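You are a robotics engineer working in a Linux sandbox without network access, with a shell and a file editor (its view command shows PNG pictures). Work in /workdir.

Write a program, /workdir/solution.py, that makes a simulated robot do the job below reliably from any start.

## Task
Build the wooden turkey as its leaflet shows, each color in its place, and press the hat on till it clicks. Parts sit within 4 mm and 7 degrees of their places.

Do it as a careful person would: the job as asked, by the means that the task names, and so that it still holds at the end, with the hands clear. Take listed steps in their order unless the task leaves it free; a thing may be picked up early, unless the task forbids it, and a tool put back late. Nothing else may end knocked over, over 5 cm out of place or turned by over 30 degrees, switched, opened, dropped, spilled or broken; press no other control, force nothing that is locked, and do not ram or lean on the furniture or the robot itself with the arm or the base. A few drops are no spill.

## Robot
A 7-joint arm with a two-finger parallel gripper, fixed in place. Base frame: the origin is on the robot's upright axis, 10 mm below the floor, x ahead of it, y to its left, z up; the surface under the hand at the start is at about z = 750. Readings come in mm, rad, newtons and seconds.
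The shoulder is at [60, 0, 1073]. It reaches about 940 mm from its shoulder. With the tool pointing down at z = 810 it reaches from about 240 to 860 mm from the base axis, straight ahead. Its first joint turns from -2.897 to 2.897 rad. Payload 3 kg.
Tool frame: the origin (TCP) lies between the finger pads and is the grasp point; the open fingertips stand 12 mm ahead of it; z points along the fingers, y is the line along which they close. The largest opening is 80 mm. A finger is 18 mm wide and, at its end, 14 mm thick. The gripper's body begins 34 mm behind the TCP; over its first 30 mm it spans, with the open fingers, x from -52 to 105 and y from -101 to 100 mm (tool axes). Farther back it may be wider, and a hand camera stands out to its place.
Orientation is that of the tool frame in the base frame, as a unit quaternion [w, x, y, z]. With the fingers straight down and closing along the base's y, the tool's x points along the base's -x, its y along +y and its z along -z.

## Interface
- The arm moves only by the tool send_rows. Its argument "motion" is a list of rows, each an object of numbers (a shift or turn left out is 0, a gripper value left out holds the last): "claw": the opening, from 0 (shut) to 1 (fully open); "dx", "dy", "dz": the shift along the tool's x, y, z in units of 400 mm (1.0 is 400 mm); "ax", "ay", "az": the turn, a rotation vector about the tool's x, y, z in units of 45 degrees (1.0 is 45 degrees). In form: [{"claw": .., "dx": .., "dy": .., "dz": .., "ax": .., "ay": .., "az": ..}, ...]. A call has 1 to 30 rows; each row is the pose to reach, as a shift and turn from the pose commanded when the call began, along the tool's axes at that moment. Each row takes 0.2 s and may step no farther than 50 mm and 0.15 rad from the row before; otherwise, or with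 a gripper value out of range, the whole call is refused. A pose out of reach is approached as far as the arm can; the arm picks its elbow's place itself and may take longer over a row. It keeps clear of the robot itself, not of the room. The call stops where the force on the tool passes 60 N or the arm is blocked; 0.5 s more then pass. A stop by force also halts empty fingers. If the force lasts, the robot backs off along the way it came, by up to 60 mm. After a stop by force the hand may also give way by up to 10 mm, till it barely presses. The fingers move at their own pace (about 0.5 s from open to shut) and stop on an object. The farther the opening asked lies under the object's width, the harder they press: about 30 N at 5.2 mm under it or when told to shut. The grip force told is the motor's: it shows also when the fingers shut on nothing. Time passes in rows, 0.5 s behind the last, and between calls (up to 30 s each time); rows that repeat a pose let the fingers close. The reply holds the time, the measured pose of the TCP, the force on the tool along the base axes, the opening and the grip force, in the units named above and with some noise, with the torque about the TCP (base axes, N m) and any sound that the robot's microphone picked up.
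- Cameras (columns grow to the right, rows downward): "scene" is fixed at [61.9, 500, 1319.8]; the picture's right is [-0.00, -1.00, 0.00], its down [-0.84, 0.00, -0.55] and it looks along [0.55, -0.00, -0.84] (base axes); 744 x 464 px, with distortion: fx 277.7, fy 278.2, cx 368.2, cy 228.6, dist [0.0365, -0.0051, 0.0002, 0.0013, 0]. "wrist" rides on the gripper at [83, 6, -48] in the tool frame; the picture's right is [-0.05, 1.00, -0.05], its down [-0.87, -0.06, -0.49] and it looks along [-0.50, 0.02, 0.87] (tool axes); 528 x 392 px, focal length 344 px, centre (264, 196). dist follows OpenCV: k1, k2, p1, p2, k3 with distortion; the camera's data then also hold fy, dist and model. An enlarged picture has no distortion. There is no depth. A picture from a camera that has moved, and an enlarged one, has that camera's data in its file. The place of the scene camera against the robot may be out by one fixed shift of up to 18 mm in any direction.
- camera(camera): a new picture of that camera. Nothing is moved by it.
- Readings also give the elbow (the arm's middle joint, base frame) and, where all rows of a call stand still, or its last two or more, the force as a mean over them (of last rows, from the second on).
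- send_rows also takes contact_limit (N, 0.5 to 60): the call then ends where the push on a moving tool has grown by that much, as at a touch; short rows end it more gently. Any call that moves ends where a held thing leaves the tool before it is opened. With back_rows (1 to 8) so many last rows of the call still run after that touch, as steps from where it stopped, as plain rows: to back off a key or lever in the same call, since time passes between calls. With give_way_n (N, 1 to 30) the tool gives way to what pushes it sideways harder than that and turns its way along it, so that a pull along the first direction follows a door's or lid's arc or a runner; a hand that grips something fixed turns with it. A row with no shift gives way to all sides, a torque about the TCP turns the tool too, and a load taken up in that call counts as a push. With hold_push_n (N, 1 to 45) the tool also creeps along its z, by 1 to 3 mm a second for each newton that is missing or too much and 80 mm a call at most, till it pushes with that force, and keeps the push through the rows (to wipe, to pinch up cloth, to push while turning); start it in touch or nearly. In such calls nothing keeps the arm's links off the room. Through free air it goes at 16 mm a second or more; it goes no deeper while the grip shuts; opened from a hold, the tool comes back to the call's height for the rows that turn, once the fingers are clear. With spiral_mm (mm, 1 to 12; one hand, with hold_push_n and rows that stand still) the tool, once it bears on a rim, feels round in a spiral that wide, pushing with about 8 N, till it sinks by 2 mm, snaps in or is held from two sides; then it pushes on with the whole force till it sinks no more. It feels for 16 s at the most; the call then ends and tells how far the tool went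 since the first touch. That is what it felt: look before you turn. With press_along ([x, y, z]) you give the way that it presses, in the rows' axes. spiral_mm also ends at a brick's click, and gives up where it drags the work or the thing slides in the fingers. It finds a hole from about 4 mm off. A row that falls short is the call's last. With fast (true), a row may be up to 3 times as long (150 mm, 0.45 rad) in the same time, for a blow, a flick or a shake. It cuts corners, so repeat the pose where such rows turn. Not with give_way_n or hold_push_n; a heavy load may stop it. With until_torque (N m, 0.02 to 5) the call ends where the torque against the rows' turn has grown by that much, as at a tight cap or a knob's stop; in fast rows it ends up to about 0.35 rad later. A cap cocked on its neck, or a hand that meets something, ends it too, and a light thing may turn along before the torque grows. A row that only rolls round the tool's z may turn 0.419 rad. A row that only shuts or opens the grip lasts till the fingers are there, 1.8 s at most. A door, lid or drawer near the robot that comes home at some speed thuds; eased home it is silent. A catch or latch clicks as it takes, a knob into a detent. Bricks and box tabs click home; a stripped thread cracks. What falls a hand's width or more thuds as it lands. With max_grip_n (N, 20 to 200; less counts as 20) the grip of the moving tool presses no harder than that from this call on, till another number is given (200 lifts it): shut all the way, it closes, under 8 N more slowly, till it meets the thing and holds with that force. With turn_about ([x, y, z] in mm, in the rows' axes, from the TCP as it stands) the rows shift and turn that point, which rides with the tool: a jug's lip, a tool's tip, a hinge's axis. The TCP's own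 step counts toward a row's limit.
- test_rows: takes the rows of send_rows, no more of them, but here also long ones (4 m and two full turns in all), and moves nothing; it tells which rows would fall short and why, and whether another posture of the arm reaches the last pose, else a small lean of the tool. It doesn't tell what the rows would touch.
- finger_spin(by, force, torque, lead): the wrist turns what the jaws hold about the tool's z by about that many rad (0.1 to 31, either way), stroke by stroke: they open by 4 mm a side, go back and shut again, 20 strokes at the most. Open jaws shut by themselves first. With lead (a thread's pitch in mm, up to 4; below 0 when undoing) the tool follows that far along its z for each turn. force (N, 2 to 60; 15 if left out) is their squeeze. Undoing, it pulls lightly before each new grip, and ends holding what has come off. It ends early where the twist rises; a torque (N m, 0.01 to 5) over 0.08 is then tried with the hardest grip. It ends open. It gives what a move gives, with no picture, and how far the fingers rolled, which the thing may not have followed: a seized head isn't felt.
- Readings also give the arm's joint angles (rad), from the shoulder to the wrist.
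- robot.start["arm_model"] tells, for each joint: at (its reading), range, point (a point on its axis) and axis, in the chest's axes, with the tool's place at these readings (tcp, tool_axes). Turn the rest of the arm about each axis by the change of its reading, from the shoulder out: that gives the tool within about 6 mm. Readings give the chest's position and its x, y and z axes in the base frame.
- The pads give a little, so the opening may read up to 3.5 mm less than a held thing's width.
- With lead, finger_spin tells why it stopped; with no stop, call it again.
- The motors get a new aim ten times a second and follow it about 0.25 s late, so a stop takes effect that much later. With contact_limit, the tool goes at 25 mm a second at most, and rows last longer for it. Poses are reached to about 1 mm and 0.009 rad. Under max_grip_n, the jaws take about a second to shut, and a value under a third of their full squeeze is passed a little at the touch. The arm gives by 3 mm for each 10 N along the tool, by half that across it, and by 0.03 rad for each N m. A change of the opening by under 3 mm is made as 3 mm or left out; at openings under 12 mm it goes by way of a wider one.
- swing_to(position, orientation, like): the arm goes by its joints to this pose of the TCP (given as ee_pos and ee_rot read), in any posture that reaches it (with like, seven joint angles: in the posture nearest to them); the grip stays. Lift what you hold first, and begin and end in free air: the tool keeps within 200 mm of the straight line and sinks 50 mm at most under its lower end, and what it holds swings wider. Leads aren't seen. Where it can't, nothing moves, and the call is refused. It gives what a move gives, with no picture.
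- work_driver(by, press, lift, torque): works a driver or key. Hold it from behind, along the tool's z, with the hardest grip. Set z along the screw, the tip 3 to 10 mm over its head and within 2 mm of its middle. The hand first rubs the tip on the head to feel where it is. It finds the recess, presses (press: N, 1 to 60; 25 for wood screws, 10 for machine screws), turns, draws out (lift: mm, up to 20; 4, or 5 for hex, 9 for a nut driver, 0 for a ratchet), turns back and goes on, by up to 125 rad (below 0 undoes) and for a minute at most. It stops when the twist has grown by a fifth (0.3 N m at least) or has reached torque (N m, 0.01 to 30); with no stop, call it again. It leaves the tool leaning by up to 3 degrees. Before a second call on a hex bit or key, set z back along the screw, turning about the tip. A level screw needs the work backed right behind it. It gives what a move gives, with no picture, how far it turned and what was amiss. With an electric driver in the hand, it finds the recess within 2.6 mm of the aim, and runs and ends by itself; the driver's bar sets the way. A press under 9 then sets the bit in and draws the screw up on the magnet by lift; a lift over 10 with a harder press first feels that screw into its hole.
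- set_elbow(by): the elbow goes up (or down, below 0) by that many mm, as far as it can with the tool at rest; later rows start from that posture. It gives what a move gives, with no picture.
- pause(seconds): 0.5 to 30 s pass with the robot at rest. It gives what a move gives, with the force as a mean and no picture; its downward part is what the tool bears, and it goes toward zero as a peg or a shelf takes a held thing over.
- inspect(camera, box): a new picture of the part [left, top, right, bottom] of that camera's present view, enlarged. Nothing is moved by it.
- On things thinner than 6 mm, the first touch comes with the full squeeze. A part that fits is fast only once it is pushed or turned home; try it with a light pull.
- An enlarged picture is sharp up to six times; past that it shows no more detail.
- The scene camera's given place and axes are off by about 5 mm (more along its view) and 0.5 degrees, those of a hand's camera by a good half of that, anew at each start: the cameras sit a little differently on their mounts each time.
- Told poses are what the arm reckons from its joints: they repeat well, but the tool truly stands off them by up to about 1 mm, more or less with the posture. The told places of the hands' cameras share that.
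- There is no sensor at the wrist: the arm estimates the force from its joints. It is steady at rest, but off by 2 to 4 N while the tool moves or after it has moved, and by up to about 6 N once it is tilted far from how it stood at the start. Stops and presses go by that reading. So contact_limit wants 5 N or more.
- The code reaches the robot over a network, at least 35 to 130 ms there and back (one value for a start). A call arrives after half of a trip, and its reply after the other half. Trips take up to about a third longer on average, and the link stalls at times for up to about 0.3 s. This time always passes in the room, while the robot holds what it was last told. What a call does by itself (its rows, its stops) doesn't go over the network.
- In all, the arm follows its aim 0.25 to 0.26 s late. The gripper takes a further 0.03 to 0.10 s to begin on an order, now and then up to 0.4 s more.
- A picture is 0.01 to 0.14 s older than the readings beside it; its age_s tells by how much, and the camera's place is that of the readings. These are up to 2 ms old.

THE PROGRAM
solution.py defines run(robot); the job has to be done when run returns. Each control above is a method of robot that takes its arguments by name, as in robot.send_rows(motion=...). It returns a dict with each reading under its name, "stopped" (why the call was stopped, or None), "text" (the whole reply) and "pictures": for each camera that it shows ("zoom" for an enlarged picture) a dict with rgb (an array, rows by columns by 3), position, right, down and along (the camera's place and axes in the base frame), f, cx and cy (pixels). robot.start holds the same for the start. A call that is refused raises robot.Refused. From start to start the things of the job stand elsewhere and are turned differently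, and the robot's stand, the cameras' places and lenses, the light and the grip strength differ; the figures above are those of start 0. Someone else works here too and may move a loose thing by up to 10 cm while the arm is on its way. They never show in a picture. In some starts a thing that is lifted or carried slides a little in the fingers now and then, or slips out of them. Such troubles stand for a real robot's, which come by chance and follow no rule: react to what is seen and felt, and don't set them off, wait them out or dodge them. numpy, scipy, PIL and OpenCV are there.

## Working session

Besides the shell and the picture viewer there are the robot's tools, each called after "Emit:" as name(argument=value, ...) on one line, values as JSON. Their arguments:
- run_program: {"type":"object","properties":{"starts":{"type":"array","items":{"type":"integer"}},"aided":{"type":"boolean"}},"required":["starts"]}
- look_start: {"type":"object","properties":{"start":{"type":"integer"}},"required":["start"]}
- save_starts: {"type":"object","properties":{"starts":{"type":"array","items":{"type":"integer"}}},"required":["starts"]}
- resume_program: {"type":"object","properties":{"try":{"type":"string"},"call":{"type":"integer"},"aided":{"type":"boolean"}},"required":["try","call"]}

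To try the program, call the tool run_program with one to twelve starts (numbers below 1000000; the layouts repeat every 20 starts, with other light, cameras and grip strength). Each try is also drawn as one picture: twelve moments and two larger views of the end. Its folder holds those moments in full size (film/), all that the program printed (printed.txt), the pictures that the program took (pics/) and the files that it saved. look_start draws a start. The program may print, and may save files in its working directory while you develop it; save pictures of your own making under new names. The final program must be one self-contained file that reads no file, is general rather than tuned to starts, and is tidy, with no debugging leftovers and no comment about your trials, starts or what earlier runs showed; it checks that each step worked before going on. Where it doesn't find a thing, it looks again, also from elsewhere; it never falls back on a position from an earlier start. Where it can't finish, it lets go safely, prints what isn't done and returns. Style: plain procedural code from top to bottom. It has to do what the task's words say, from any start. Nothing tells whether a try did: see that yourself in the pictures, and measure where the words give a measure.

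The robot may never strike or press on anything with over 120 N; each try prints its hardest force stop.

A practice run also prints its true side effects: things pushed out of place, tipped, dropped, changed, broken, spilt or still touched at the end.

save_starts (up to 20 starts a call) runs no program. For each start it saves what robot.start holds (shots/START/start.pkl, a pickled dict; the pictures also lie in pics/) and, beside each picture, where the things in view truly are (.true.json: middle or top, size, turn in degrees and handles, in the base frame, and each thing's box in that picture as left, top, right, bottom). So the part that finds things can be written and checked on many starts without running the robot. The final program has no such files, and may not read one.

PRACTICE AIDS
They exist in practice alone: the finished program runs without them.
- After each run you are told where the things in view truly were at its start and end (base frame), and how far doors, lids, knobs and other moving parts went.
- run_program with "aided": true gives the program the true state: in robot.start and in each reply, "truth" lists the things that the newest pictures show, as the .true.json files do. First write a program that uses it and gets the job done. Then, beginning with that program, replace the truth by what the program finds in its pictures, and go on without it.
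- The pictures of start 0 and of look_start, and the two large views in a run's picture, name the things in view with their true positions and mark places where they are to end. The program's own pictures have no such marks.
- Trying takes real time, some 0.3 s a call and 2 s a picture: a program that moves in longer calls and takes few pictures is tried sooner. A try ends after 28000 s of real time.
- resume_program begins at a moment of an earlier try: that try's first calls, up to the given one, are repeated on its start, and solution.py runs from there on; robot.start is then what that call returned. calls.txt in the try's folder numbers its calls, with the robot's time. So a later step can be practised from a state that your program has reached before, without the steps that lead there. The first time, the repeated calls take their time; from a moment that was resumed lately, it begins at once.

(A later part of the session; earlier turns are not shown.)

```bash
cd /workdir && ls dev dev/src && wc -l dev/src/*.py && cat dev/src/1_model.py
```

```text
dev:
base.py
build.sh
cal11.pkl
cal9.pkl
cal_20.pkl
cal_21.pkl
cal_22.pkl
cal_23.pkl
cal_24.pkl
cal_25.pkl
cal_26.pkl
cal_27.pkl
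cal_28.pkl
cal_29.pkl
cal_9.pkl
collect.py
colors.py
common.py
fit2.py
fit3.py
fitbody.py
leafrect.py
lib.py
mont.py
src
stock.py
t_cal.py
t_f2.py
t_f3.py
t_f4.py
t_find.py
t_hand.py
t_ortho.py
t_plan.py
t_rack.py
t_shape.py
t_tour.py
unwrap.py
w_50.pkl
w_51.pkl
w_52.pkl
w_53.pkl
w_54.pkl
w_55.pkl
w_56.pkl
w_57.pkl
w_58.pkl
w_59.pkl

dev/src:
1_model.py
2_fit.py
3_arm.py
4_find.py
5_plan.py
  272 dev/src/1_model.py
  287 dev/src/2_fit.py
  194 dev/src/3_arm.py
  288 dev/src/4_find.py
  173 dev/src/5_plan.py
 1214 total
"""Builds the wooden turkey as its leaflet shows.

The kit's parts are known by shape and colour. They are found by fitting their outlines to pictures
of the hand camera, and each grasp is chosen against a model of the hand and of what stands around.
Lengths are in mm and angles in degrees, but for the joints (rad). Poses are 4 x 4 matrices.
"""
import itertools

import cv2
import numpy as np
from scipy.spatial import ConvexHull, cKDTree
from scipy.spatial.transform import Rotation

W = {}  # all that is known about the robot and the table, filled in as the job goes on


# ---------------------------------------------------------------- geometry

def shift(x, y=None, z=None):
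    pose = np.eye(4)
    pose[:3, 3] = x if y is None else (x, y, z)
    return pose


def turn(x=0.0, y=0.0, z=0.0):
    pose = np.eye(4)
    pose[:3, :3] = cv2.Rodrigues(np.radians([x, y, z]))[0]
    return pose


def inverse(pose):
    return np.linalg.inv(pose)


def apply(pose, points):
    return np.asarray(points, float) @ pose[:3, :3].T + pose[:3, 3]


def unit(vectors):
    return vectors / np.maximum(np.linalg.norm(vectors, axis=-1, keepdims=True), 1e-9)


def rotation_vector(pose):
    return Rotation.from_matrix(pose[:3, :3]).as_rotvec()


def heading(vector):
    return np.degrees(np.arctan2(vector[1], vector[0]))


def angle_between(a, b):
    return np.degrees(np.arccos(np.clip(unit(a) @ unit(b), -1, 1)))


def lean(pose):
    return np.degrees(np.arccos(np.clip(pose[2, 2], -1, 1)))


def distance(a, b):
    return np.linalg.norm(a[:3, 3] - b[:3, 3])


# ---------------------------------------------------------------- the kit, at its nominal size

# A tone is log(red / green), log(green / blue) and log brightness, less those of the racks.
TONES = {
    "rack": (0.0, 0.0, 0.0), "white": (0.03, 0.06, 0.42), "black": (0.03, 0.02, -0.95),
    "cream": (0.08, 0.15, 0.16), "pale": (0.21, 0.29, 0.0), "walnut": (0.31, 0.29, -0.45),
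    "dark": (0.30, 0.26, -0.75), "brown": (0.37, 0.36, -0.39), "orange": (0.60, 0.66, -0.28),
    "red": (0.75, 0.13, -0.63), "green": (-0.12, 0.34, -0.44), "yellow": (0.25, 0.91, -0.15),
}
RACK_TOP, HOLDER_HEIGHT, PLATE_TOP, TAB, SLOT_DEPTH = 8.0, 16.0, 18.0, 23.7, 22.0
DRUM_RADIUS, DRUM_AXIS = 68.0, 34.0
ROWS = {"large": (52.0, (-48, -24, 0, 24, 48)), "small": (24.9, (-36, -12, 12, 36)),
        "wing": (-8.1, (-58, 58)), "head": (-8.1, (0,))}
PEGS = ((-86.0, -46.0), (86.0, -46.0))
BALL, BALL_RADIUS, HAT_SEAT = 73.5, 18.0, 91.0
BLADES = {  # (half width, height) up the outline
    "large": ((7, TAB), (17.7, 60), (21.9, 80), (23, 95), (21, 107.5), (14.7, 117), (6, 125), (0, 129)),
    "small": ((7, TAB), (15, 51.6), (17, 65.8), (16.5, 74), (12.8, 81.6), (7.7, 86.6), (0, 90.3)),
    "wing": ((7, TAB), (16.2, 45), (17.9, 54), (16.9, 60), (12.3, 65), (0, 70.5)),
}
RACK = (128.5, 162.5)  # half its size
HOLDERS = ((-87, 115), (0, 115), (87, 115), (-44, 11), (44, 11))  # on both racks
LAST_HOLDER = ((80, -100), (-76, -98))  # on the right rack, on the left rack
SHEET = turn(x=-30)  # the leaflet's page leans back
PAGE = shift(0, 0, 2) @ SHEET @ turn(x=90)  # x runs across the page and y up it
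TOP_VIEW, TOP_VIEW_SCALE = np.array([105.2, 46.0]), 0.482  # its picture "from above"
KIT = {"large": ("red", "red", "orange", "orange", "yellow"), "small": ("green", "green", "cream", "cream"),
       "head": ("brown",), "wing": ("dark", "dark"), "hat": ("black",), "pumpkin": ("orange", "white")}


def box(xs, ys, zs):
    return np.array(list(itertools.product(xs, ys, zs)), float)


def lathe(profile, sides=28):
    a = np.linspace(0, 2 * np.pi, sides, endpoint=False)
    return np.vstack([np.c_[r * np.cos(a), r * np.sin(a), np.full(sides, z)] for r, z in profile])


def ball(centre, radius, sides=28):
    a = np.linspace(0, np.pi, sides // 2 + 1)
    return lathe(zip(radius * np.sin(a), radius * np.cos(a)), sides) + centre


def plate_outline():
    a = np.radians(np.linspace(0, 90, 7))
    corner = np.c_[92 + 28 * np.cos(a), 47 + 28 * np.sin(a)]
    return np.vstack([corner, corner[::-1] * (-1, 1), -corner, corner[::-1] * (1, -1)])


def slot_frame(y, angle):
    """Where the end of a tab sits in the body when it is home."""
    return shift(0, y, DRUM_AXIS) @ turn(y=angle) @ shift(0, 0, DRUM_RADIUS - SLOT_DEPTH)


def solids(kind):
    """The convex pieces of a thing, as (tone, corners); "own" is the colour of the single part."""
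    tab = ("pale", np.vstack([box((-7, 7), (-3, 3), (3, TAB)), box((-5.2, 5.2), (-1.2, 1.2), (0,))]))
    if kind in BLADES:
        return [("own", np.vstack([box((-w, w), (-3, 3), (z,)) for w, z in BLADES[kind]])), tab]
    if kind == "head":
        return [("own", ball((0, 0, BALL), BALL_RADIUS)), ("own", lathe(((12.1, 24.2), (9.6, 59)))), tab,
                ("pale", lathe(((3.05, 91), (3.05, 97.7), (2, 98.8)), 12)),
                ("yellow", apply(shift(0, -17, 71.5) @ turn(x=90), lathe(((5, 0), (0.5, 10.5)), 12))),
                ("red", ball((0, -14.5, 59), 4.5, 12)),
                ("white", ball((-7, -14.5, 78.5), 4.2, 12)), ("white", ball((7, -14.5, 78.5), 4.2, 12))]
    if kind == "hat":
        return [("own", lathe(((20, 0), (20, 3)))), ("own", lathe(((12.2, 8), (10.7, 25.7)))),
                ("yellow", lathe(((12.8, 3), (12.4, 8))))]
    if kind == "pumpkin":
        return [("own", lathe(((12.3, 0), (16.6, 4.5), (19.5, 10), (19.6, 16), (17, 21.5), (12.5, 26.5)))),
                ("dark", lathe(((4, 26.5), (3, 35.7)), 12))]
    if kind == "body":
        a = np.radians(np.arange(-90, 91, 6))
        arc = zip(DRUM_RADIUS * np.sin(a), DRUM_AXIS + DRUM_RADIUS * np.cos(a))
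        return [("walnut", np.vstack([box((x,), (-21.9, 64.2), (z, PLATE_TOP)) for x, z in arc])),
                (None, np.vstack([box((x,), (y,), (0, PLATE_TOP)) for x, y in plate_outline()]))]
    if kind == "peg":
        return [("pale", lathe(((3.5, 0), (3.5, 10), (2.5, 11)), 16))]
    if kind == "holder":
        return [(None, box((-15, 15), (-13, 13), (0, HOLDER_HEIGHT)))]
    if kind == "leaflet":
        return [(None, apply(SHEET, box((-220, 220), (0, 3), (2, 316))))]
    return [("rack", box((-1, 1), (-1, 1), (0, 1)) * (*RACK, RACK_TOP))]


def patch_marks(corners, pose, spacing):
    """Marks round a dark patch, whose corners run anticlockwise in the xy plane of a pose."""
    found = []
    corners = np.c_[corners, np.zeros(len(corners))]
    for a, b in zip(corners, np.roll(corners, -1, 0)):
        count = max(1, round(np.linalg.norm(b - a) / spacing))
        inward = pose[:3, :3] @ np.cross((0, 0, 1), unit(b - a))
        found += [(*apply(pose, a + (b - a) * (i + 0.5) / count), *inward, *pose[:3, 2], -9, 9)
                  for i in range(count)]
    return found


def marks(kind):
    """Points on a thing's surface where light meets dark. Each has its place, the way to the dark
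    side, the surface's normal, and the range of slopes, toward the dark side, that it is seen from."""
    found = []
    if kind == "holder":
        found += patch_marks(((7.4, 3.4), (-7.4, 3.4), (-7.4, -3.4), (7.4, -3.4)),
                             shift(0, 0, HOLDER_HEIGHT), 1.5)
    if kind == "leaflet":
        first_step = ((-185, 220), (-138.3, 212.7), (-127.7, 226.7), (-129, 236.7), (-136.7, 248.3),
                      (-148.3, 255), (-160, 255), (-171.7, 248.3), (-184, 232.7))
        drum = np.array(((68, 64.2), (-68, 64.2), (-68, -21.9), (68, -21.9)))
        for patch in (first_step, TOP_VIEW + TOP_VIEW_SCALE * plate_outline(), TOP_VIEW + TOP_VIEW_SCALE * drum):
            found += patch_marks(patch, PAGE, 6)
    if kind == "body":
        across = np.array([0.0, 1.0, 0.0])
        for y, angles in (ROWS["large"], ROWS["small"], (ROWS["head"][0], (-58, 0, 58))):
            ends = (-86, *angles, 86)
            for a, b in zip(ends, ends[1:]):
                for angle, side in itertools.product(np.linspace(a + 9.5, b - 9.5, (b - a) // 7), (-1, 1)):
                    frame = slot_frame(y, angle)
                    found.append((*apply(frame, (0, 3.35 * side, SLOT_DEPTH)), *across * side, *frame[:3, 2], -9, 9))
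            for angle, side, off in itertools.product(angles, (-1, 1), (-1.4, 0, 1.4)):
                frame = slot_frame(y, angle)
                ways = (*frame[:3, 0] * -side, *frame[:3, 2])
                found.append((*apply(frame, (8.65 * side, off, SLOT_DEPTH - 0.5)), *ways, -9, -0.9))
                found.append((*apply(frame, (7.33 * side, off * 0.6, SLOT_DEPTH - 2.8)), *ways, -0.45, 9))
    return np.array(found, float).reshape(-1, 11)


def skin(corners, spacing):
    """Points all over the hull of some corners."""
    points = [corners]
    for a, b, c in corners[ConvexHull(corners).simplices]:
        n = int(max(np.linalg.norm(a - b), np.linalg.norm(b - c), np.linalg.norm(c - a)) / spacing * 1.5) + 1
        i, j = np.triu_indices(n + 1)
        points.append(a + np.outer(j, b - a) / n + np.outer(i, c - b) / n)
    points = np.vstack(points)
    return points[np.unique(np.round(points / spacing), axis=0, return_index=True)[1]]


def faces_of(corners):
    """Planes round some corners, as rows of outward normal and offset. Round things get fewer."""
    faces = np.unique(np.round(ConvexHull(corners).equations, 4), axis=0)
    if len(faces) > 90:
        ways = np.unique(np.round(ball((0, 0, 0), 1, 16), 4), axis=0)
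        faces = np.c_[ways, -(corners @ ways.T).max(0)]
    return faces


def shape(kind):
    """A kind of thing at the size that the kit has here."""
    if kind not in W["shapes"]:
        pieces = []
        for tone, corners in solids(kind):
            corners = corners[ConvexHull(corners).vertices] * W["scale"]
            pieces.append((tone, corners, faces_of(corners)))
        spots = marks(kind)
        spots[:, :3] *= W["scale"]
        corners = np.vstack([piece[1] for piece in pieces])
        middle = (corners.min(0) + corners.max(0)) / 2
        radius = np.linalg.norm(corners - middle, axis=1).max()
        cloud = np.vstack([skin(piece[1], max(3.5, radius / 26)) for piece in pieces])
        W["shapes"][kind] = {"pieces": pieces, "marks": spots, "corners": corners, "middle": middle,
                             "radius": radius, "cloud": cloud}
    return W["shapes"][kind]


def sized(pose):
    """A nominal pose within a thing, at the kit's size."""
    return shift(pose[:3, 3] * (W["scale"] - 1)) @ pose


def new_thing(kind, colour=None, base=None, within=None):
    thing = {"kind": kind, "colour": colour, "pose": None, "base": base, "within": within}
    W["things"].append(thing)
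    return thing


def middle_of(thing):
    return apply(thing["pose"], shape(thing["kind"])["middle"])



def corners_of(thing):
    return apply(thing["pose"], shape(thing["kind"])["corners"])


def cloud_of(thing):
    return apply(thing["pose"], shape(thing["kind"])["cloud"])


def known_things(*left_out):
    """All things whose pose is known. Those that ride on another are first brought along with it."""
    for thing in W["things"]:
        if thing["base"]:
            thing["pose"] = None if thing["base"]["pose"] is None else thing["base"]["pose"] @ thing["within"]
    return [t for t in W["things"] if t["pose"] is not None and not any(t is other for other in left_out)]


def of_kind(*kinds):
    return [thing for thing in known_things() if thing["kind"] in kinds]


def ground(points):
    """The height of the table, or of the rack or the body's plate, under some points."""
    heights = np.full(np.shape(points)[:-1], W["table"])
    for thing in of_kind("rack", "body"):
        half, top = (RACK, RACK_TOP) if thing["kind"] == "rack" else (plate_outline().max(0), PLATE_TOP)
        inside = (np.abs(apply(inverse(thing["pose"]), points)[..., :2]) / W["scale"] < half).all(-1)
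        heights = np.where(inside, W["table"] + top * W["scale"], heights)
    return heights
```

```bash
cd /workdir && cat dev/src/2_fit.py dev/src/3_arm.py
```

```text
# ---------------------------------------------------------------- fitting things to pictures

FINGER = np.vstack([box((-9.5, 9.5), (-0.3, 15), (12.5,)), box((-11, 11), (-0.3, 27), (-40, -24))])
FINGER_FACES = faces_of(FINGER)


def picture_from(raw, tool, opening):
    told = shift(raw["position"])
    told[:3, :3] = Rotation.from_matrix(np.array([raw["right"], raw["down"], raw["along"]]).T).as_matrix()
    return {"rgb": np.asarray(raw["rgb"]).astype(np.uint8), "told": told, "f": raw["f"],
            "centre": np.array([raw["cx"] - 0.5, raw["cy"] - 0.5]), "maps": {},
            "fingers": [tool @ turn(z=side) @ shift(0, opening / 2, 0) for side in (0, 180)]}


def eye(picture):
    return picture["told"] @ W["mount"]


def project(picture, points, camera=None):
    camera = eye(picture) if camera is None else camera
    local = (points - camera[:3, 3]) @ camera[:3, :3]
    return local[..., :2] / np.maximum(local[..., 2:], 5.0) * picture["f"] + picture["centre"]


def on_plane(picture, pixels, z):
    camera = eye(picture)
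    flat = (pixels - picture["centre"]) / picture["f"]
    rays = flat @ camera[:3, :2].T + camera[:3, 2]
    return camera[:3, 3] + rays * (z - camera[2, 3]) / np.minimum(rays[..., 2:], -1e-3)


def pixels_per_mm(picture, point):
    return picture["f"] / np.linalg.norm(point - eye(picture)[:3, 3])


def in_frame(picture, pixels, margin=3):
    size = np.array(picture["rgb"].shape[1::-1])
    return np.all((pixels >= margin) & (pixels <= size - 1 - margin), axis=-1)


def sample(image, pixels):
    grid = pixels.reshape(len(pixels), -1, 2).astype(np.float32)
    values = cv2.remap(image, grid, None, cv2.INTER_LINEAR, borderMode=cv2.BORDER_REPLICATE)
    return values.reshape(pixels.shape[:-1] + image.shape[2:])


def tone_of(rgb):
    logs = np.log(np.asarray(rgb, np.float32) + 8)
    return np.stack([logs[..., 0] - logs[..., 1], logs[..., 1] - logs[..., 2], logs.mean(-1)], -1)


def likeness(tones, name):
    """How well measured tones agree with a named one, from 0 to 1. Shade is allowed for."""
    wanted = np.array(TONES[name])
    strength = np.hypot(*wanted[:2])
    along = unit(wanted[:2] + 1e-6)
    off = tones - (W["neutral"] + wanted).astype(np.float32)
    error = ((off[..., 0] * along[0] + off[..., 1] * along[1]) / (0.04 + 0.26 * strength)) ** 2
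    error += ((off[..., 0] * along[1] - off[..., 1] * along[0]) / (0.035 + 0.11 * strength)) ** 2
    error += (off[..., 2] / (0.35 if name in ("white", "black") else 0.55)) ** 2
    return np.exp(-error / 2).astype(np.float32)


def tone_map(picture, name):
    """A picture's likeness to a tone; for "mark", its brightness."""
    if name not in picture["maps"]:
        tones = tone_of(cv2.GaussianBlur(picture["rgb"].astype(np.float32), (0, 0), 0.9))
        picture["maps"][name] = tones[..., 2] / 0.4 if name == "mark" else likeness(tones, name)
    return picture["maps"][name]


def blockers(picture, things):
    """The convex pieces that may hide something in a picture: (tone, faces, pose, middle, radius)."""
    found = [(None, FINGER_FACES, pose, apply(pose, (0, 12, -14)), 34) for pose in picture["fingers"]]
    for thing in things:
        model = shape(thing["kind"])
        found += [(thing["colour"] if tone == "own" else None, faces, thing["pose"], middle_of(thing),
                   model["radius"]) for tone, _, faces in model["pieces"]]
    return found


def crosses(faces, pose, start, ends, beyond):
    """Which sight lines meet a convex piece: before their ends, or anywhere where beyond is set."""
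    origin = (start - pose[:3, 3]) @ pose[:3, :3]
    rate = ((ends - start) @ pose[:3, :3]) @ faces[:, :3].T
    where = -(faces[:, :3] @ origin + faces[:, 3] + 0.2) / np.where(np.abs(rate) < 1e-9, 1e-9, rate)
    enters = np.where(rate < 0, where, 0).max(1, initial=0)
    leaves = np.where(rate >= 0, where, np.inf).min(1, initial=np.inf)
    return (enters < leaves) & ((enters < 1) | beyond)


def hidden(picture, points, pieces, tones):
    start = eye(picture)[:3, 3]
    rays = unit(points - start)
    result = np.zeros(len(points), bool)
    for tone, faces, pose, middle, radius in pieces:
        to_middle = middle - start
        near = np.flatnonzero(to_middle @ to_middle - (rays @ to_middle) ** 2 < radius ** 2)
        if len(near):
            result[near] |= crosses(faces, pose, start, points[near], tones[near] == tone)
    return result


def outline(thing, picture, count, others):
    """Points on the edges of a thing that a picture should show, their outward normals in the
    picture, and the tones on their inner sides."""
    model, pose, start = shape(thing["kind"]), thing["pose"], eye(picture)[:3, 3]
    spacing = max(2.0, 5 * model["radius"] * pixels_per_mm(picture, middle_of(thing)) / count)
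    names = [thing["colour"] if piece[0] == "own" else piece[0] for piece in model["pieces"]]
    spots = model["marks"]
    place, dark, normal = apply(pose, spots[:, :3]), spots[:, 3:6] @ pose[:3, :3].T, spots[:, 6:9] @ pose[:3, :3].T
    view = unit(start - place)
    facing, slope = (view * normal).sum(1), (view * dark).sum(1)
    seen = (facing > 0.35) & (slope > spots[:, 9] * facing) & (slope < spots[:, 10] * facing)
    along = unit(project(picture, place + np.cross(normal, dark)) - project(picture, place))
    points, normals, owners = [place[seen]], [(along[:, ::-1] * (-1, 1))[seen]], [np.full(seen.sum(), -1)]
    for index, (tone, corners, _) in enumerate(model["pieces"]):
        if tone is None:
            continue
        corners = apply(pose, corners)
        pixels = project(picture, corners)
        ring = cv2.convexHull(pixels.astype(np.float32), returnPoints=False)[:, 0]
        after = np.roll(ring, -1)
        sides = pixels[after] - pixels[ring]
        lengths = np.linalg.norm(sides, axis=1)
        ends = np.cumsum(lengths)
        at = np.arange(spacing / 2, ends[-1], spacing)[:4 * count]
        side = np.searchsorted(ends, at)
        share = ((ends[side] - at) / lengths[side])[:, None]
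        points.append(corners[ring[side]] * share + corners[after[side]] * (1 - share))
        normals.append(unit(sides[side])[:, ::-1] * (1, -1))
        owners.append(np.full(len(at), index))
    points, normals, owners = np.vstack(points), np.vstack(normals), np.concatenate(owners)
    tones = np.array([str(name) for name in names] + ["mark"])[owners]
    keep = in_frame(picture, project(picture, points)) & ~hidden(picture, points, others, tones)
    for index, (_, _, faces) in enumerate(model["pieces"]):
        rest = np.flatnonzero(keep & (owners != index) & (owners >= 0))
        keep[rest] = ~crosses(faces, pose, start, points[rest], tones[rest] == names[index])
    return points[keep], normals[keep], tones[keep]


def search(thing, pictures, poses, reach=0.0, step=2.5, probe=2.0, others=()):
    """Tries poses, each shifted level over a grid. Returns (score, pose) for each, the best first."""
    line = np.arange(-round(reach / step), round(reach / step) + 1) * step
    shifts = box(line, line, (0,))
    screens = [blockers(picture, others) for picture in pictures]
    results = []
    for pose in poses:
        total, count = np.zeros(len(shifts)), 0
        for picture, screen in zip(pictures, screens):
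            points, normals, tones = outline(dict(thing, pose=pose), picture, 60, screen)
            trimmings = (tones != thing["colour"]).sum() if thing["colour"] else 0
            count += len(points) - 0.6 * trimmings
            for tone in set(tones):
                chosen = tones == tone
                pixels = project(picture, points[chosen] + shifts[:, None])
                reach_out = normals[chosen] * max(1.5, probe * pixels_per_mm(picture, pose[:3, 3]))
                image = tone_map(picture, tone)
                total += np.clip(sample(image, pixels - reach_out) - sample(image, pixels + reach_out), -1, 1).sum(1)
        results.append((total.max() / (count + 10), shift(shifts[total.argmax()]) @ pose))
    return sorted(results, key=lambda result: -result[0])


def find_edges(picture, points, normals, tones, reach):
    """Looks across each outline point for the likeliest edge. Returns its pixel and a weight."""
    pixels = project(picture, points)
    half = int(np.clip(reach * pixels_per_mm(picture, points.mean(0)), 2.5, 40) * 2)
    offsets = np.arange(-half - 6, half + 7) / 2
    grid = pixels[:, None] + normals[:, None] * offsets[:, None]
    along = normals[:, None, ::-1] * (1, -1)
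    image = cv2.GaussianBlur(picture["rgb"].astype(np.float32), (0, 0), 0.7)
    strip = sum(sample(image, grid + along * k) for k in (-1.5, 0, 1.5)) / 3

    def part(by):
        return strip[:, 6 + by:len(offsets) - 6 + by]

    change = (part(-2) + part(-1) - part(1) - part(2)) / np.sqrt(part(0).mean(2, keepdims=True) + 20)
    grey = change.mean(2)
    strength = np.sqrt(grey ** 2 + 4 * change.var(2))
    inner, outer = tone_of((part(-3) + part(-5)) / 2), tone_of((part(3) + part(5)) / 2)
    belief = np.zeros_like(grey)
    for tone in set(tones):
        rows = tones == tone
        if tone == "mark":
            strength[rows] = np.maximum(grey[rows], 0)
            belief[rows] = np.clip((inner[rows] - outer[rows])[..., 2] / 0.3, 0, 2) ** 0.5
        else:
            belief[rows] = (0.1 + likeness(inner[rows], tone) ** 0.5) * (1.2 - likeness(outer[rows], tone))
    peak = (strength[:, 1:-1] >= strength[:, :-2]) & (strength[:, 1:-1] > strength[:, 2:])
    merit = (np.sqrt(strength) * belief * np.exp(-2 * (offsets[6:-6] / half) ** 2))[:, 1:-1] * peak
    rows, best = np.arange(len(points)), merit.argmax(1) + 1
    before, top, after = (strength[rows, best + k] for k in (-1, 0, 1))
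    fine = np.clip((before - after) / np.minimum(2 * (before - 2 * top + after), -1e-6), -0.5, 0.5)
    weight = np.clip(top / 1.5 - 0.4, 0, 1) * np.clip(belief[rows, best] / 0.4, 0, 1) * (merit.max(1) > 0)
    return pixels + normals * (offsets[best + 6] + fine / 2)[:, None], weight


def match(thing, pictures, reach, others):
    """For each picture: outline points, their normals, the edges found and their weights."""
    matches = []
    for picture in pictures:
        points, normals, tones = outline(thing, picture, 160, blockers(picture, others))
        if len(points) > 3:
            matches.append((picture, points, normals, *find_edges(picture, points, normals, tones, reach)))
    return matches


def misfit(matches, motion, mount):
    """How far the edges lie from the moved outline, in units of what a picture can tell."""
    errors = []
    for picture, points, normals, edges, _ in matches:
        pixels = project(picture, apply(motion, points), picture["told"] @ mount)
        errors.append(((pixels - edges) * normals).sum(1) / (0.45 + 0.2 * pixels_per_mm(picture, points[0])))
    return np.concatenate(errors)


def solve(errors_of, values, spread, weights, width):
    """Robust least squares for values that are expected to lie within spread of zero."""
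    errors = errors_of(values)
    slopes = np.stack([(errors_of(values + 0.01 * e) - errors) / 0.01 for e in np.eye(len(values))], 1)
    prior, step = 1 / np.square(spread, dtype=float), np.zeros(len(values))
    for limit in width * np.array([3, 2, 1.5, 1, 1, 1]):
        trust = weights / (1 + ((errors + slopes @ step) / limit) ** 2) ** 2 / 4
        step = -np.linalg.solve((slopes.T * trust) @ slopes + np.diag(prior),
                                (slopes.T * trust) @ errors + prior * values)
    return values + step


def nudge(values):
    return shift(values[:3]) @ turn(*values[3:6])


def refine(thing, pictures, spread, others=(), frame=None, reaches=(4, 3, 2, 1.2)):
    """Fits a thing's pose to its edges. spread tells how far it may shift along and turn about the
    axes of frame. Returns the pose and the share of the outline that the pictures bear out."""
    frame = shift(middle_of(thing)) if frame is None else frame
    within = inverse(frame) @ thing["pose"]
    values, share = np.zeros(6), 0.0
    for reach in reaches:
        pose = frame @ nudge(values) @ within
        matches = match(dict(thing, pose=pose), pictures, reach, others)
        if not matches:
            return thing["pose"], 0.0
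        weights, back = np.concatenate([m[4] for m in matches]), within @ inverse(pose)

        def errors_of(v):
            return misfit(matches, frame @ nudge(v) @ back, W["mount"])

        values = solve(errors_of, values, spread, weights, 1 + reach)
        share = weights[np.abs(errors_of(values)) < 2].sum() / (len(weights) + 5)
    return frame @ nudge(values) @ within, share


def calibrate(body, pictures):
    """Finds, from views of the body, its pose, the kit's size and how the camera sits on the hand."""
    values, first, mount, scale = np.zeros(11), body["pose"], W["mount"], W["scale"]

    def placed(v):
        return first @ shift(v[6:9]) @ turn(z=v[9])

    def growth(v):
        return np.diag([1 + v[10] / 100] * 3 + [1])

    share = 0.0
    for reach in (3, 3, 2, 1.5, 1):
        matches = []
        for picture in pictures:
            own = body["pose"]
            if reach > 2:
                own = search(body, [picture], [own @ turn(z=a) for a in (-3, 0, 3)], 14, 1.4, 1.2)[0][1]
                own = refine(dict(body, pose=own), [picture], (9, 9, 9, 1, 1, 3), reaches=(3, 2, 2))[0]
            matches += [(picture, apply(body["pose"] @ inverse(own), points), *rest)
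                        for _, points, *rest in match(dict(body, pose=own), [picture], min(reach, 2), ())]
        if not matches:
            return 0.0
        weights, back = np.concatenate([m[4] for m in matches]), inverse(body["pose"] @ growth(values))

        def errors_of(v):
            return misfit(matches, placed(v) @ growth(v) @ back, mount @ nudge(v))

        values = solve(errors_of, values, (3, 3, 6, 0.4, 0.4, 0.4, 20, 20, 20, 5, 4), weights, 15 if reach > 2 else 3)
        share = weights[np.abs(errors_of(values)) < 2.5].sum() / len(weights)
        body["pose"] = placed(values)
        W.update(mount=mount @ nudge(values), scale=scale * growth(values)[0, 0], shapes={})
    return share


# ---------------------------------------------------------------- the arm and the room that it needs

FINGER_PIECES = (box((-9, 9), (0, 15), (12, -6)),
                 np.vstack([box((-9, 9), (4, 15), (-6,)), box((-11, 11), (8, 26.5), (-24, -40))]))
HAND_PIECES = (np.vstack([box((-19, 19), (-101, 101), (-34,)), box((-32, 32), (-104, 104), (-100,))]),
               box((-52, 0), (-20, 20), (-40, -85)), box((-55, 55), (-95, 95), (-105, -165)),
               box((-50, 50), (-50, 50), (-100, -265)))
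CAMERA_CASE = box((-22, 22), (-22, 22), (-38, 2))


def arm_at(joints):
    """The tool's pose at some joint angles, a point on each joint's axis, and these axes."""
    arm, pose = W["arm"], W["chest"]
    points, axes = [], []
    for point, axis, angle in zip(arm["point"], arm["axis"], joints - arm["at"]):
        points.append(apply(pose, point))
        axes.append(pose[:3, :3] @ axis)
        pose = pose @ shift(point) @ turn(*np.degrees(axis * angle)) @ shift(-point)
    return pose @ arm["tool"], np.array(points), np.array(axes)


def strain(joints):
    """How awkward a posture is: twisted, stretched or near a joint's limit. Returns its slope too."""
    low, high = W["arm"]["range"].T
    twist = joints * (0, 0, 1, 0, 0.7, 0, 0)
    over = joints - np.clip(joints, low + 0.35, high - 0.35)
    return twist @ joints + 20 * over @ over, twist + 3 * over


def posture_for(target, joints=None):
    """Joint angles that reach a pose, starting from the given ones, or None."""
    if joints is None:
        bearing = np.radians(heading(apply(target, (0, 0, -200))))
        level = target[:2, 0] + target[:2, 2] * target[2, 0] / max(1 - target[2, 2], 0.1)
        roll = (bearing - np.radians(heading(-level)) + 3.93) % (2 * np.pi) - 3.93
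        joints = np.array([bearing, 0.2, 0, 2.0, 0, 0.95, roll])
    for count in range(40):
        tool, points, axes = arm_at(joints)
        error = np.r_[(target[:3, 3] - tool[:3, 3]) / 400, rotation_vector(target[:3, :3] @ tool[:3, :3].T)]
        if count > 7 and np.linalg.norm(error) < 0.002:
            return joints
        slopes = np.c_[np.cross(axes, tool[:3, 3] - points) / 400, axes].T
        ease = -0.25 * 0.9 ** count * strain(joints)[1]
        step = ease + slopes.T @ np.linalg.solve(slopes @ slopes.T + 0.002 * np.eye(6), error - slopes @ ease)
        joints = np.clip(joints + step / max(1, np.abs(step).max() / 0.5), *W["arm"]["range"].T)
    return None


def surroundings(*left_out):
    """Points on everything that stands on the table."""
    return cKDTree(np.vstack([cloud_of(thing) for thing in known_things(*left_out)] + [W["clutter"]]))


def gap_to(pieces, points):
    return min((points @ faces[:, :3].T + faces[:, 3]).max(1).min(initial=40) for _, faces in pieces)


def hand_room(tool, opening, around):
    """The least gap between the hand and what is around. The fingers, whose place is surer, get 4 mm more."""
    local = apply(inverse(tool), around.data)
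    local = local[(local[:, 2] < 50) & (np.abs(local[:, 1]) < 145) & (np.abs(local[:, 0] - 28) < 125)]
    beside = np.c_[local[:, 0], np.abs(local[:, 1]) - opening / 2, local[:, 2]]
    tips = apply(tool, box((-9, 9), (-opening / 2 - 15, opening / 2 + 15), (12,)))
    corners = apply(tool, np.vstack([piece[0] for piece in W["hand"]]))
    to_fence = -(corners[:, :2] @ W["fence"][:, :2].T + W["fence"][:, 2]).max()
    fingers = min(gap_to(W["finger"], beside[np.abs(local[:, 0]) < 50]), tips[:, 2].min() - W["table"])
    return min(gap_to(W["hand"], local), corners[:, 2].min() - W["table"], to_fence, fingers + 4)


def arm_room(joints, around):
    _, points, axes = arm_at(joints)
    centres = np.vstack([np.linspace(points[3], points[4], 5), points[5] + np.outer((-70, 70), axes[5])])
    return min(around.query(centres, distance_upper_bound=110)[0].min(), centres[:, 2].min() - W["table"]) - 65


# ---------------------------------------------------------------- moving and looking

def note(reply, target=None):
    """Takes down a reply's readings. Tells whether the tool got to where it was sent."""
    tool = shift(reply["ee_pos"])
    tool[:3, :3] = Rotation.from_quat(np.roll(reply["ee_rot"], -1)).as_matrix()
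    target = W.get("aim", tool) if target is None else target
    arrived = (not reply["stopped"] and distance(tool, target) < 4
               and np.linalg.norm(rotation_vector(inverse(tool) @ target)) < 0.04)
    gave_up = reply["stopped"] or "out of reach" in reply["text"]
    W.update(tool=tool, aim=tool if gave_up else target, joints=np.array(reply["joint angles"]), reply=reply,
             opening=reply["gripper_width"], force=np.array(reply["wrist_force"]))
    if W["held"]:
        W["held"]["pose"] = tool @ W["in hand"]
    return arrived


def try_move(robot, target, step=40, **options):
    """Goes straight to a pose. Tells whether the tool got there."""
    way = inverse(W["aim"]) @ target
    path, spin = way[:3, 3], rotation_vector(way)
    count = min(30, int(max(np.linalg.norm(path) / step, np.linalg.norm(spin) / 0.14)) + 1)
    change = np.r_[path / 400, spin / (np.pi / 4)]
    rows = [dict(zip(("dx", "dy", "dz", "ax", "ay", "az"), (change * (i + 1) / count).tolist()))
            for i in range(count)]
    return note(robot.send_rows(motion=rows, **options), target)


def move(robot, target, step=40, **options):
    if not try_move(robot, target, step, **options):
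        raise RuntimeError(f"a move fell short ({W['reply']['stopped']})")


def set_grip(robot, opening):
    note(robot.send_rows(motion=[{"claw": float(min(opening / 80, 1))}] * 2, max_grip_n=70))


def raised(pose, height):
    """A pose lifted to a height; at the edge of the arm's reach it is drawn in as well."""
    rise = max(0.0, height - pose[2, 3])
    wrist = apply(pose, (0, 0, -200))[:2]
    inward = np.clip((np.linalg.norm(wrist) - 680) / 250, 0, 0.4) * rise
    return shift(*-unit(wrist) * inward, rise) @ pose


def swing_is_free(first, last, around):
    for joints in np.linspace(first, last, int(np.abs(last - first).max() / 0.05) + 2):
        tool = arm_at(joints)[0]
        room = min(hand_room(tool, W["opening"], around), arm_room(joints, around))
        if W["held"]:
            load = cloud_of(dict(W["held"], pose=tool @ W["in hand"]))
            room = min(room, around.query(load[::3], distance_upper_bound=30)[0].min(), load[:, 2].min() - W["table"])
        if room < 22:
            return False
    return True


def travel(robot, goal, joints=None):
    """Goes to a pose over everything in between, and no higher than that takes."""
    joints = posture_for(goal, joints)
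    if joints is None:
        raise RuntimeError("a pose is out of reach")
    around = surroundings(W["held"])
    for height in np.arange(min(W["aim"][2, 3], goal[2, 3]), W["table"] + 560, 25):
        up, over = raised(W["aim"], height), raised(goal, height)
        first, last = posture_for(up, W["joints"]), posture_for(over, joints)
        if height <= W["aim"][2, 3]:
            first = W["joints"]
        if first is None or last is None or not swing_is_free(first, last, around):
            continue
        if distance(up, W["aim"]) > 1:
            move(robot, up)
        try:
            reply = robot.swing_to(position=over[:3, 3].tolist(), like=last.tolist(),
                                   orientation=np.roll(Rotation.from_matrix(over[:3, :3]).as_quat(), 1).tolist())
        except robot.Refused:
            continue
        if not note(reply, over):
            raise RuntimeError(f"a swing fell short ({reply['stopped']})")
        if distance(over, goal) > 1:
            move(robot, goal, 30)
        return
    raise RuntimeError("there is no free way to a pose")


def look(robot, points=None):
    """A picture of the hand camera at rest, enlarged so that it just holds some points."""
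    note(robot.pause(seconds=0.5))
    size = np.array(W["lens"]["rgb"].shape[1::-1])
    centre = half = size / 2
    if points is not None:
        pixels = np.clip(project(W["lens"], points, W["tool"] @ W["camera"] @ W["mount"]), 0, size)
        half = size * np.clip(0.56 * (np.ptp(pixels, axis=0) / size).max(), 0.1, 0.5)
        centre = np.clip((pixels.min(0) + pixels.max(0)) / 2, half, size - half)
    reply = robot.inspect(camera="wrist", box=np.round(np.r_[centre - half, centre + half]).astype(int).tolist())
    return picture_from(reply["pictures"]["zoom"], W["tool"], W["opening"])


def view_pose(target, bearing, slant, away):
    """The tool's pose from which the camera sees a point, looking along a bearing, slanted from straight down."""
    along = W["camera"][:3, 2]
    pose = turn(z=bearing) @ turn(y=180 + np.degrees(np.arctan2(-along[0], along[2])) - slant)
    return shift(target - apply(pose @ W["camera"], (0, 0, away))) @ pose


def look_from(robot, views, points=None):
    """Pictures from those of some poses that the arm can get to."""
    pictures = []
    for pose in views:
        around = surroundings(W["held"])
        for back in range(0, 200, 25):
            view = pose @ shift(-back * W["camera"][:3, 2])
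            if hand_room(view, W["opening"], around) > 30 and posture_for(view) is not None:
                travel(robot, view)
                pictures.append(look(robot, points))
                break
    return pictures
```

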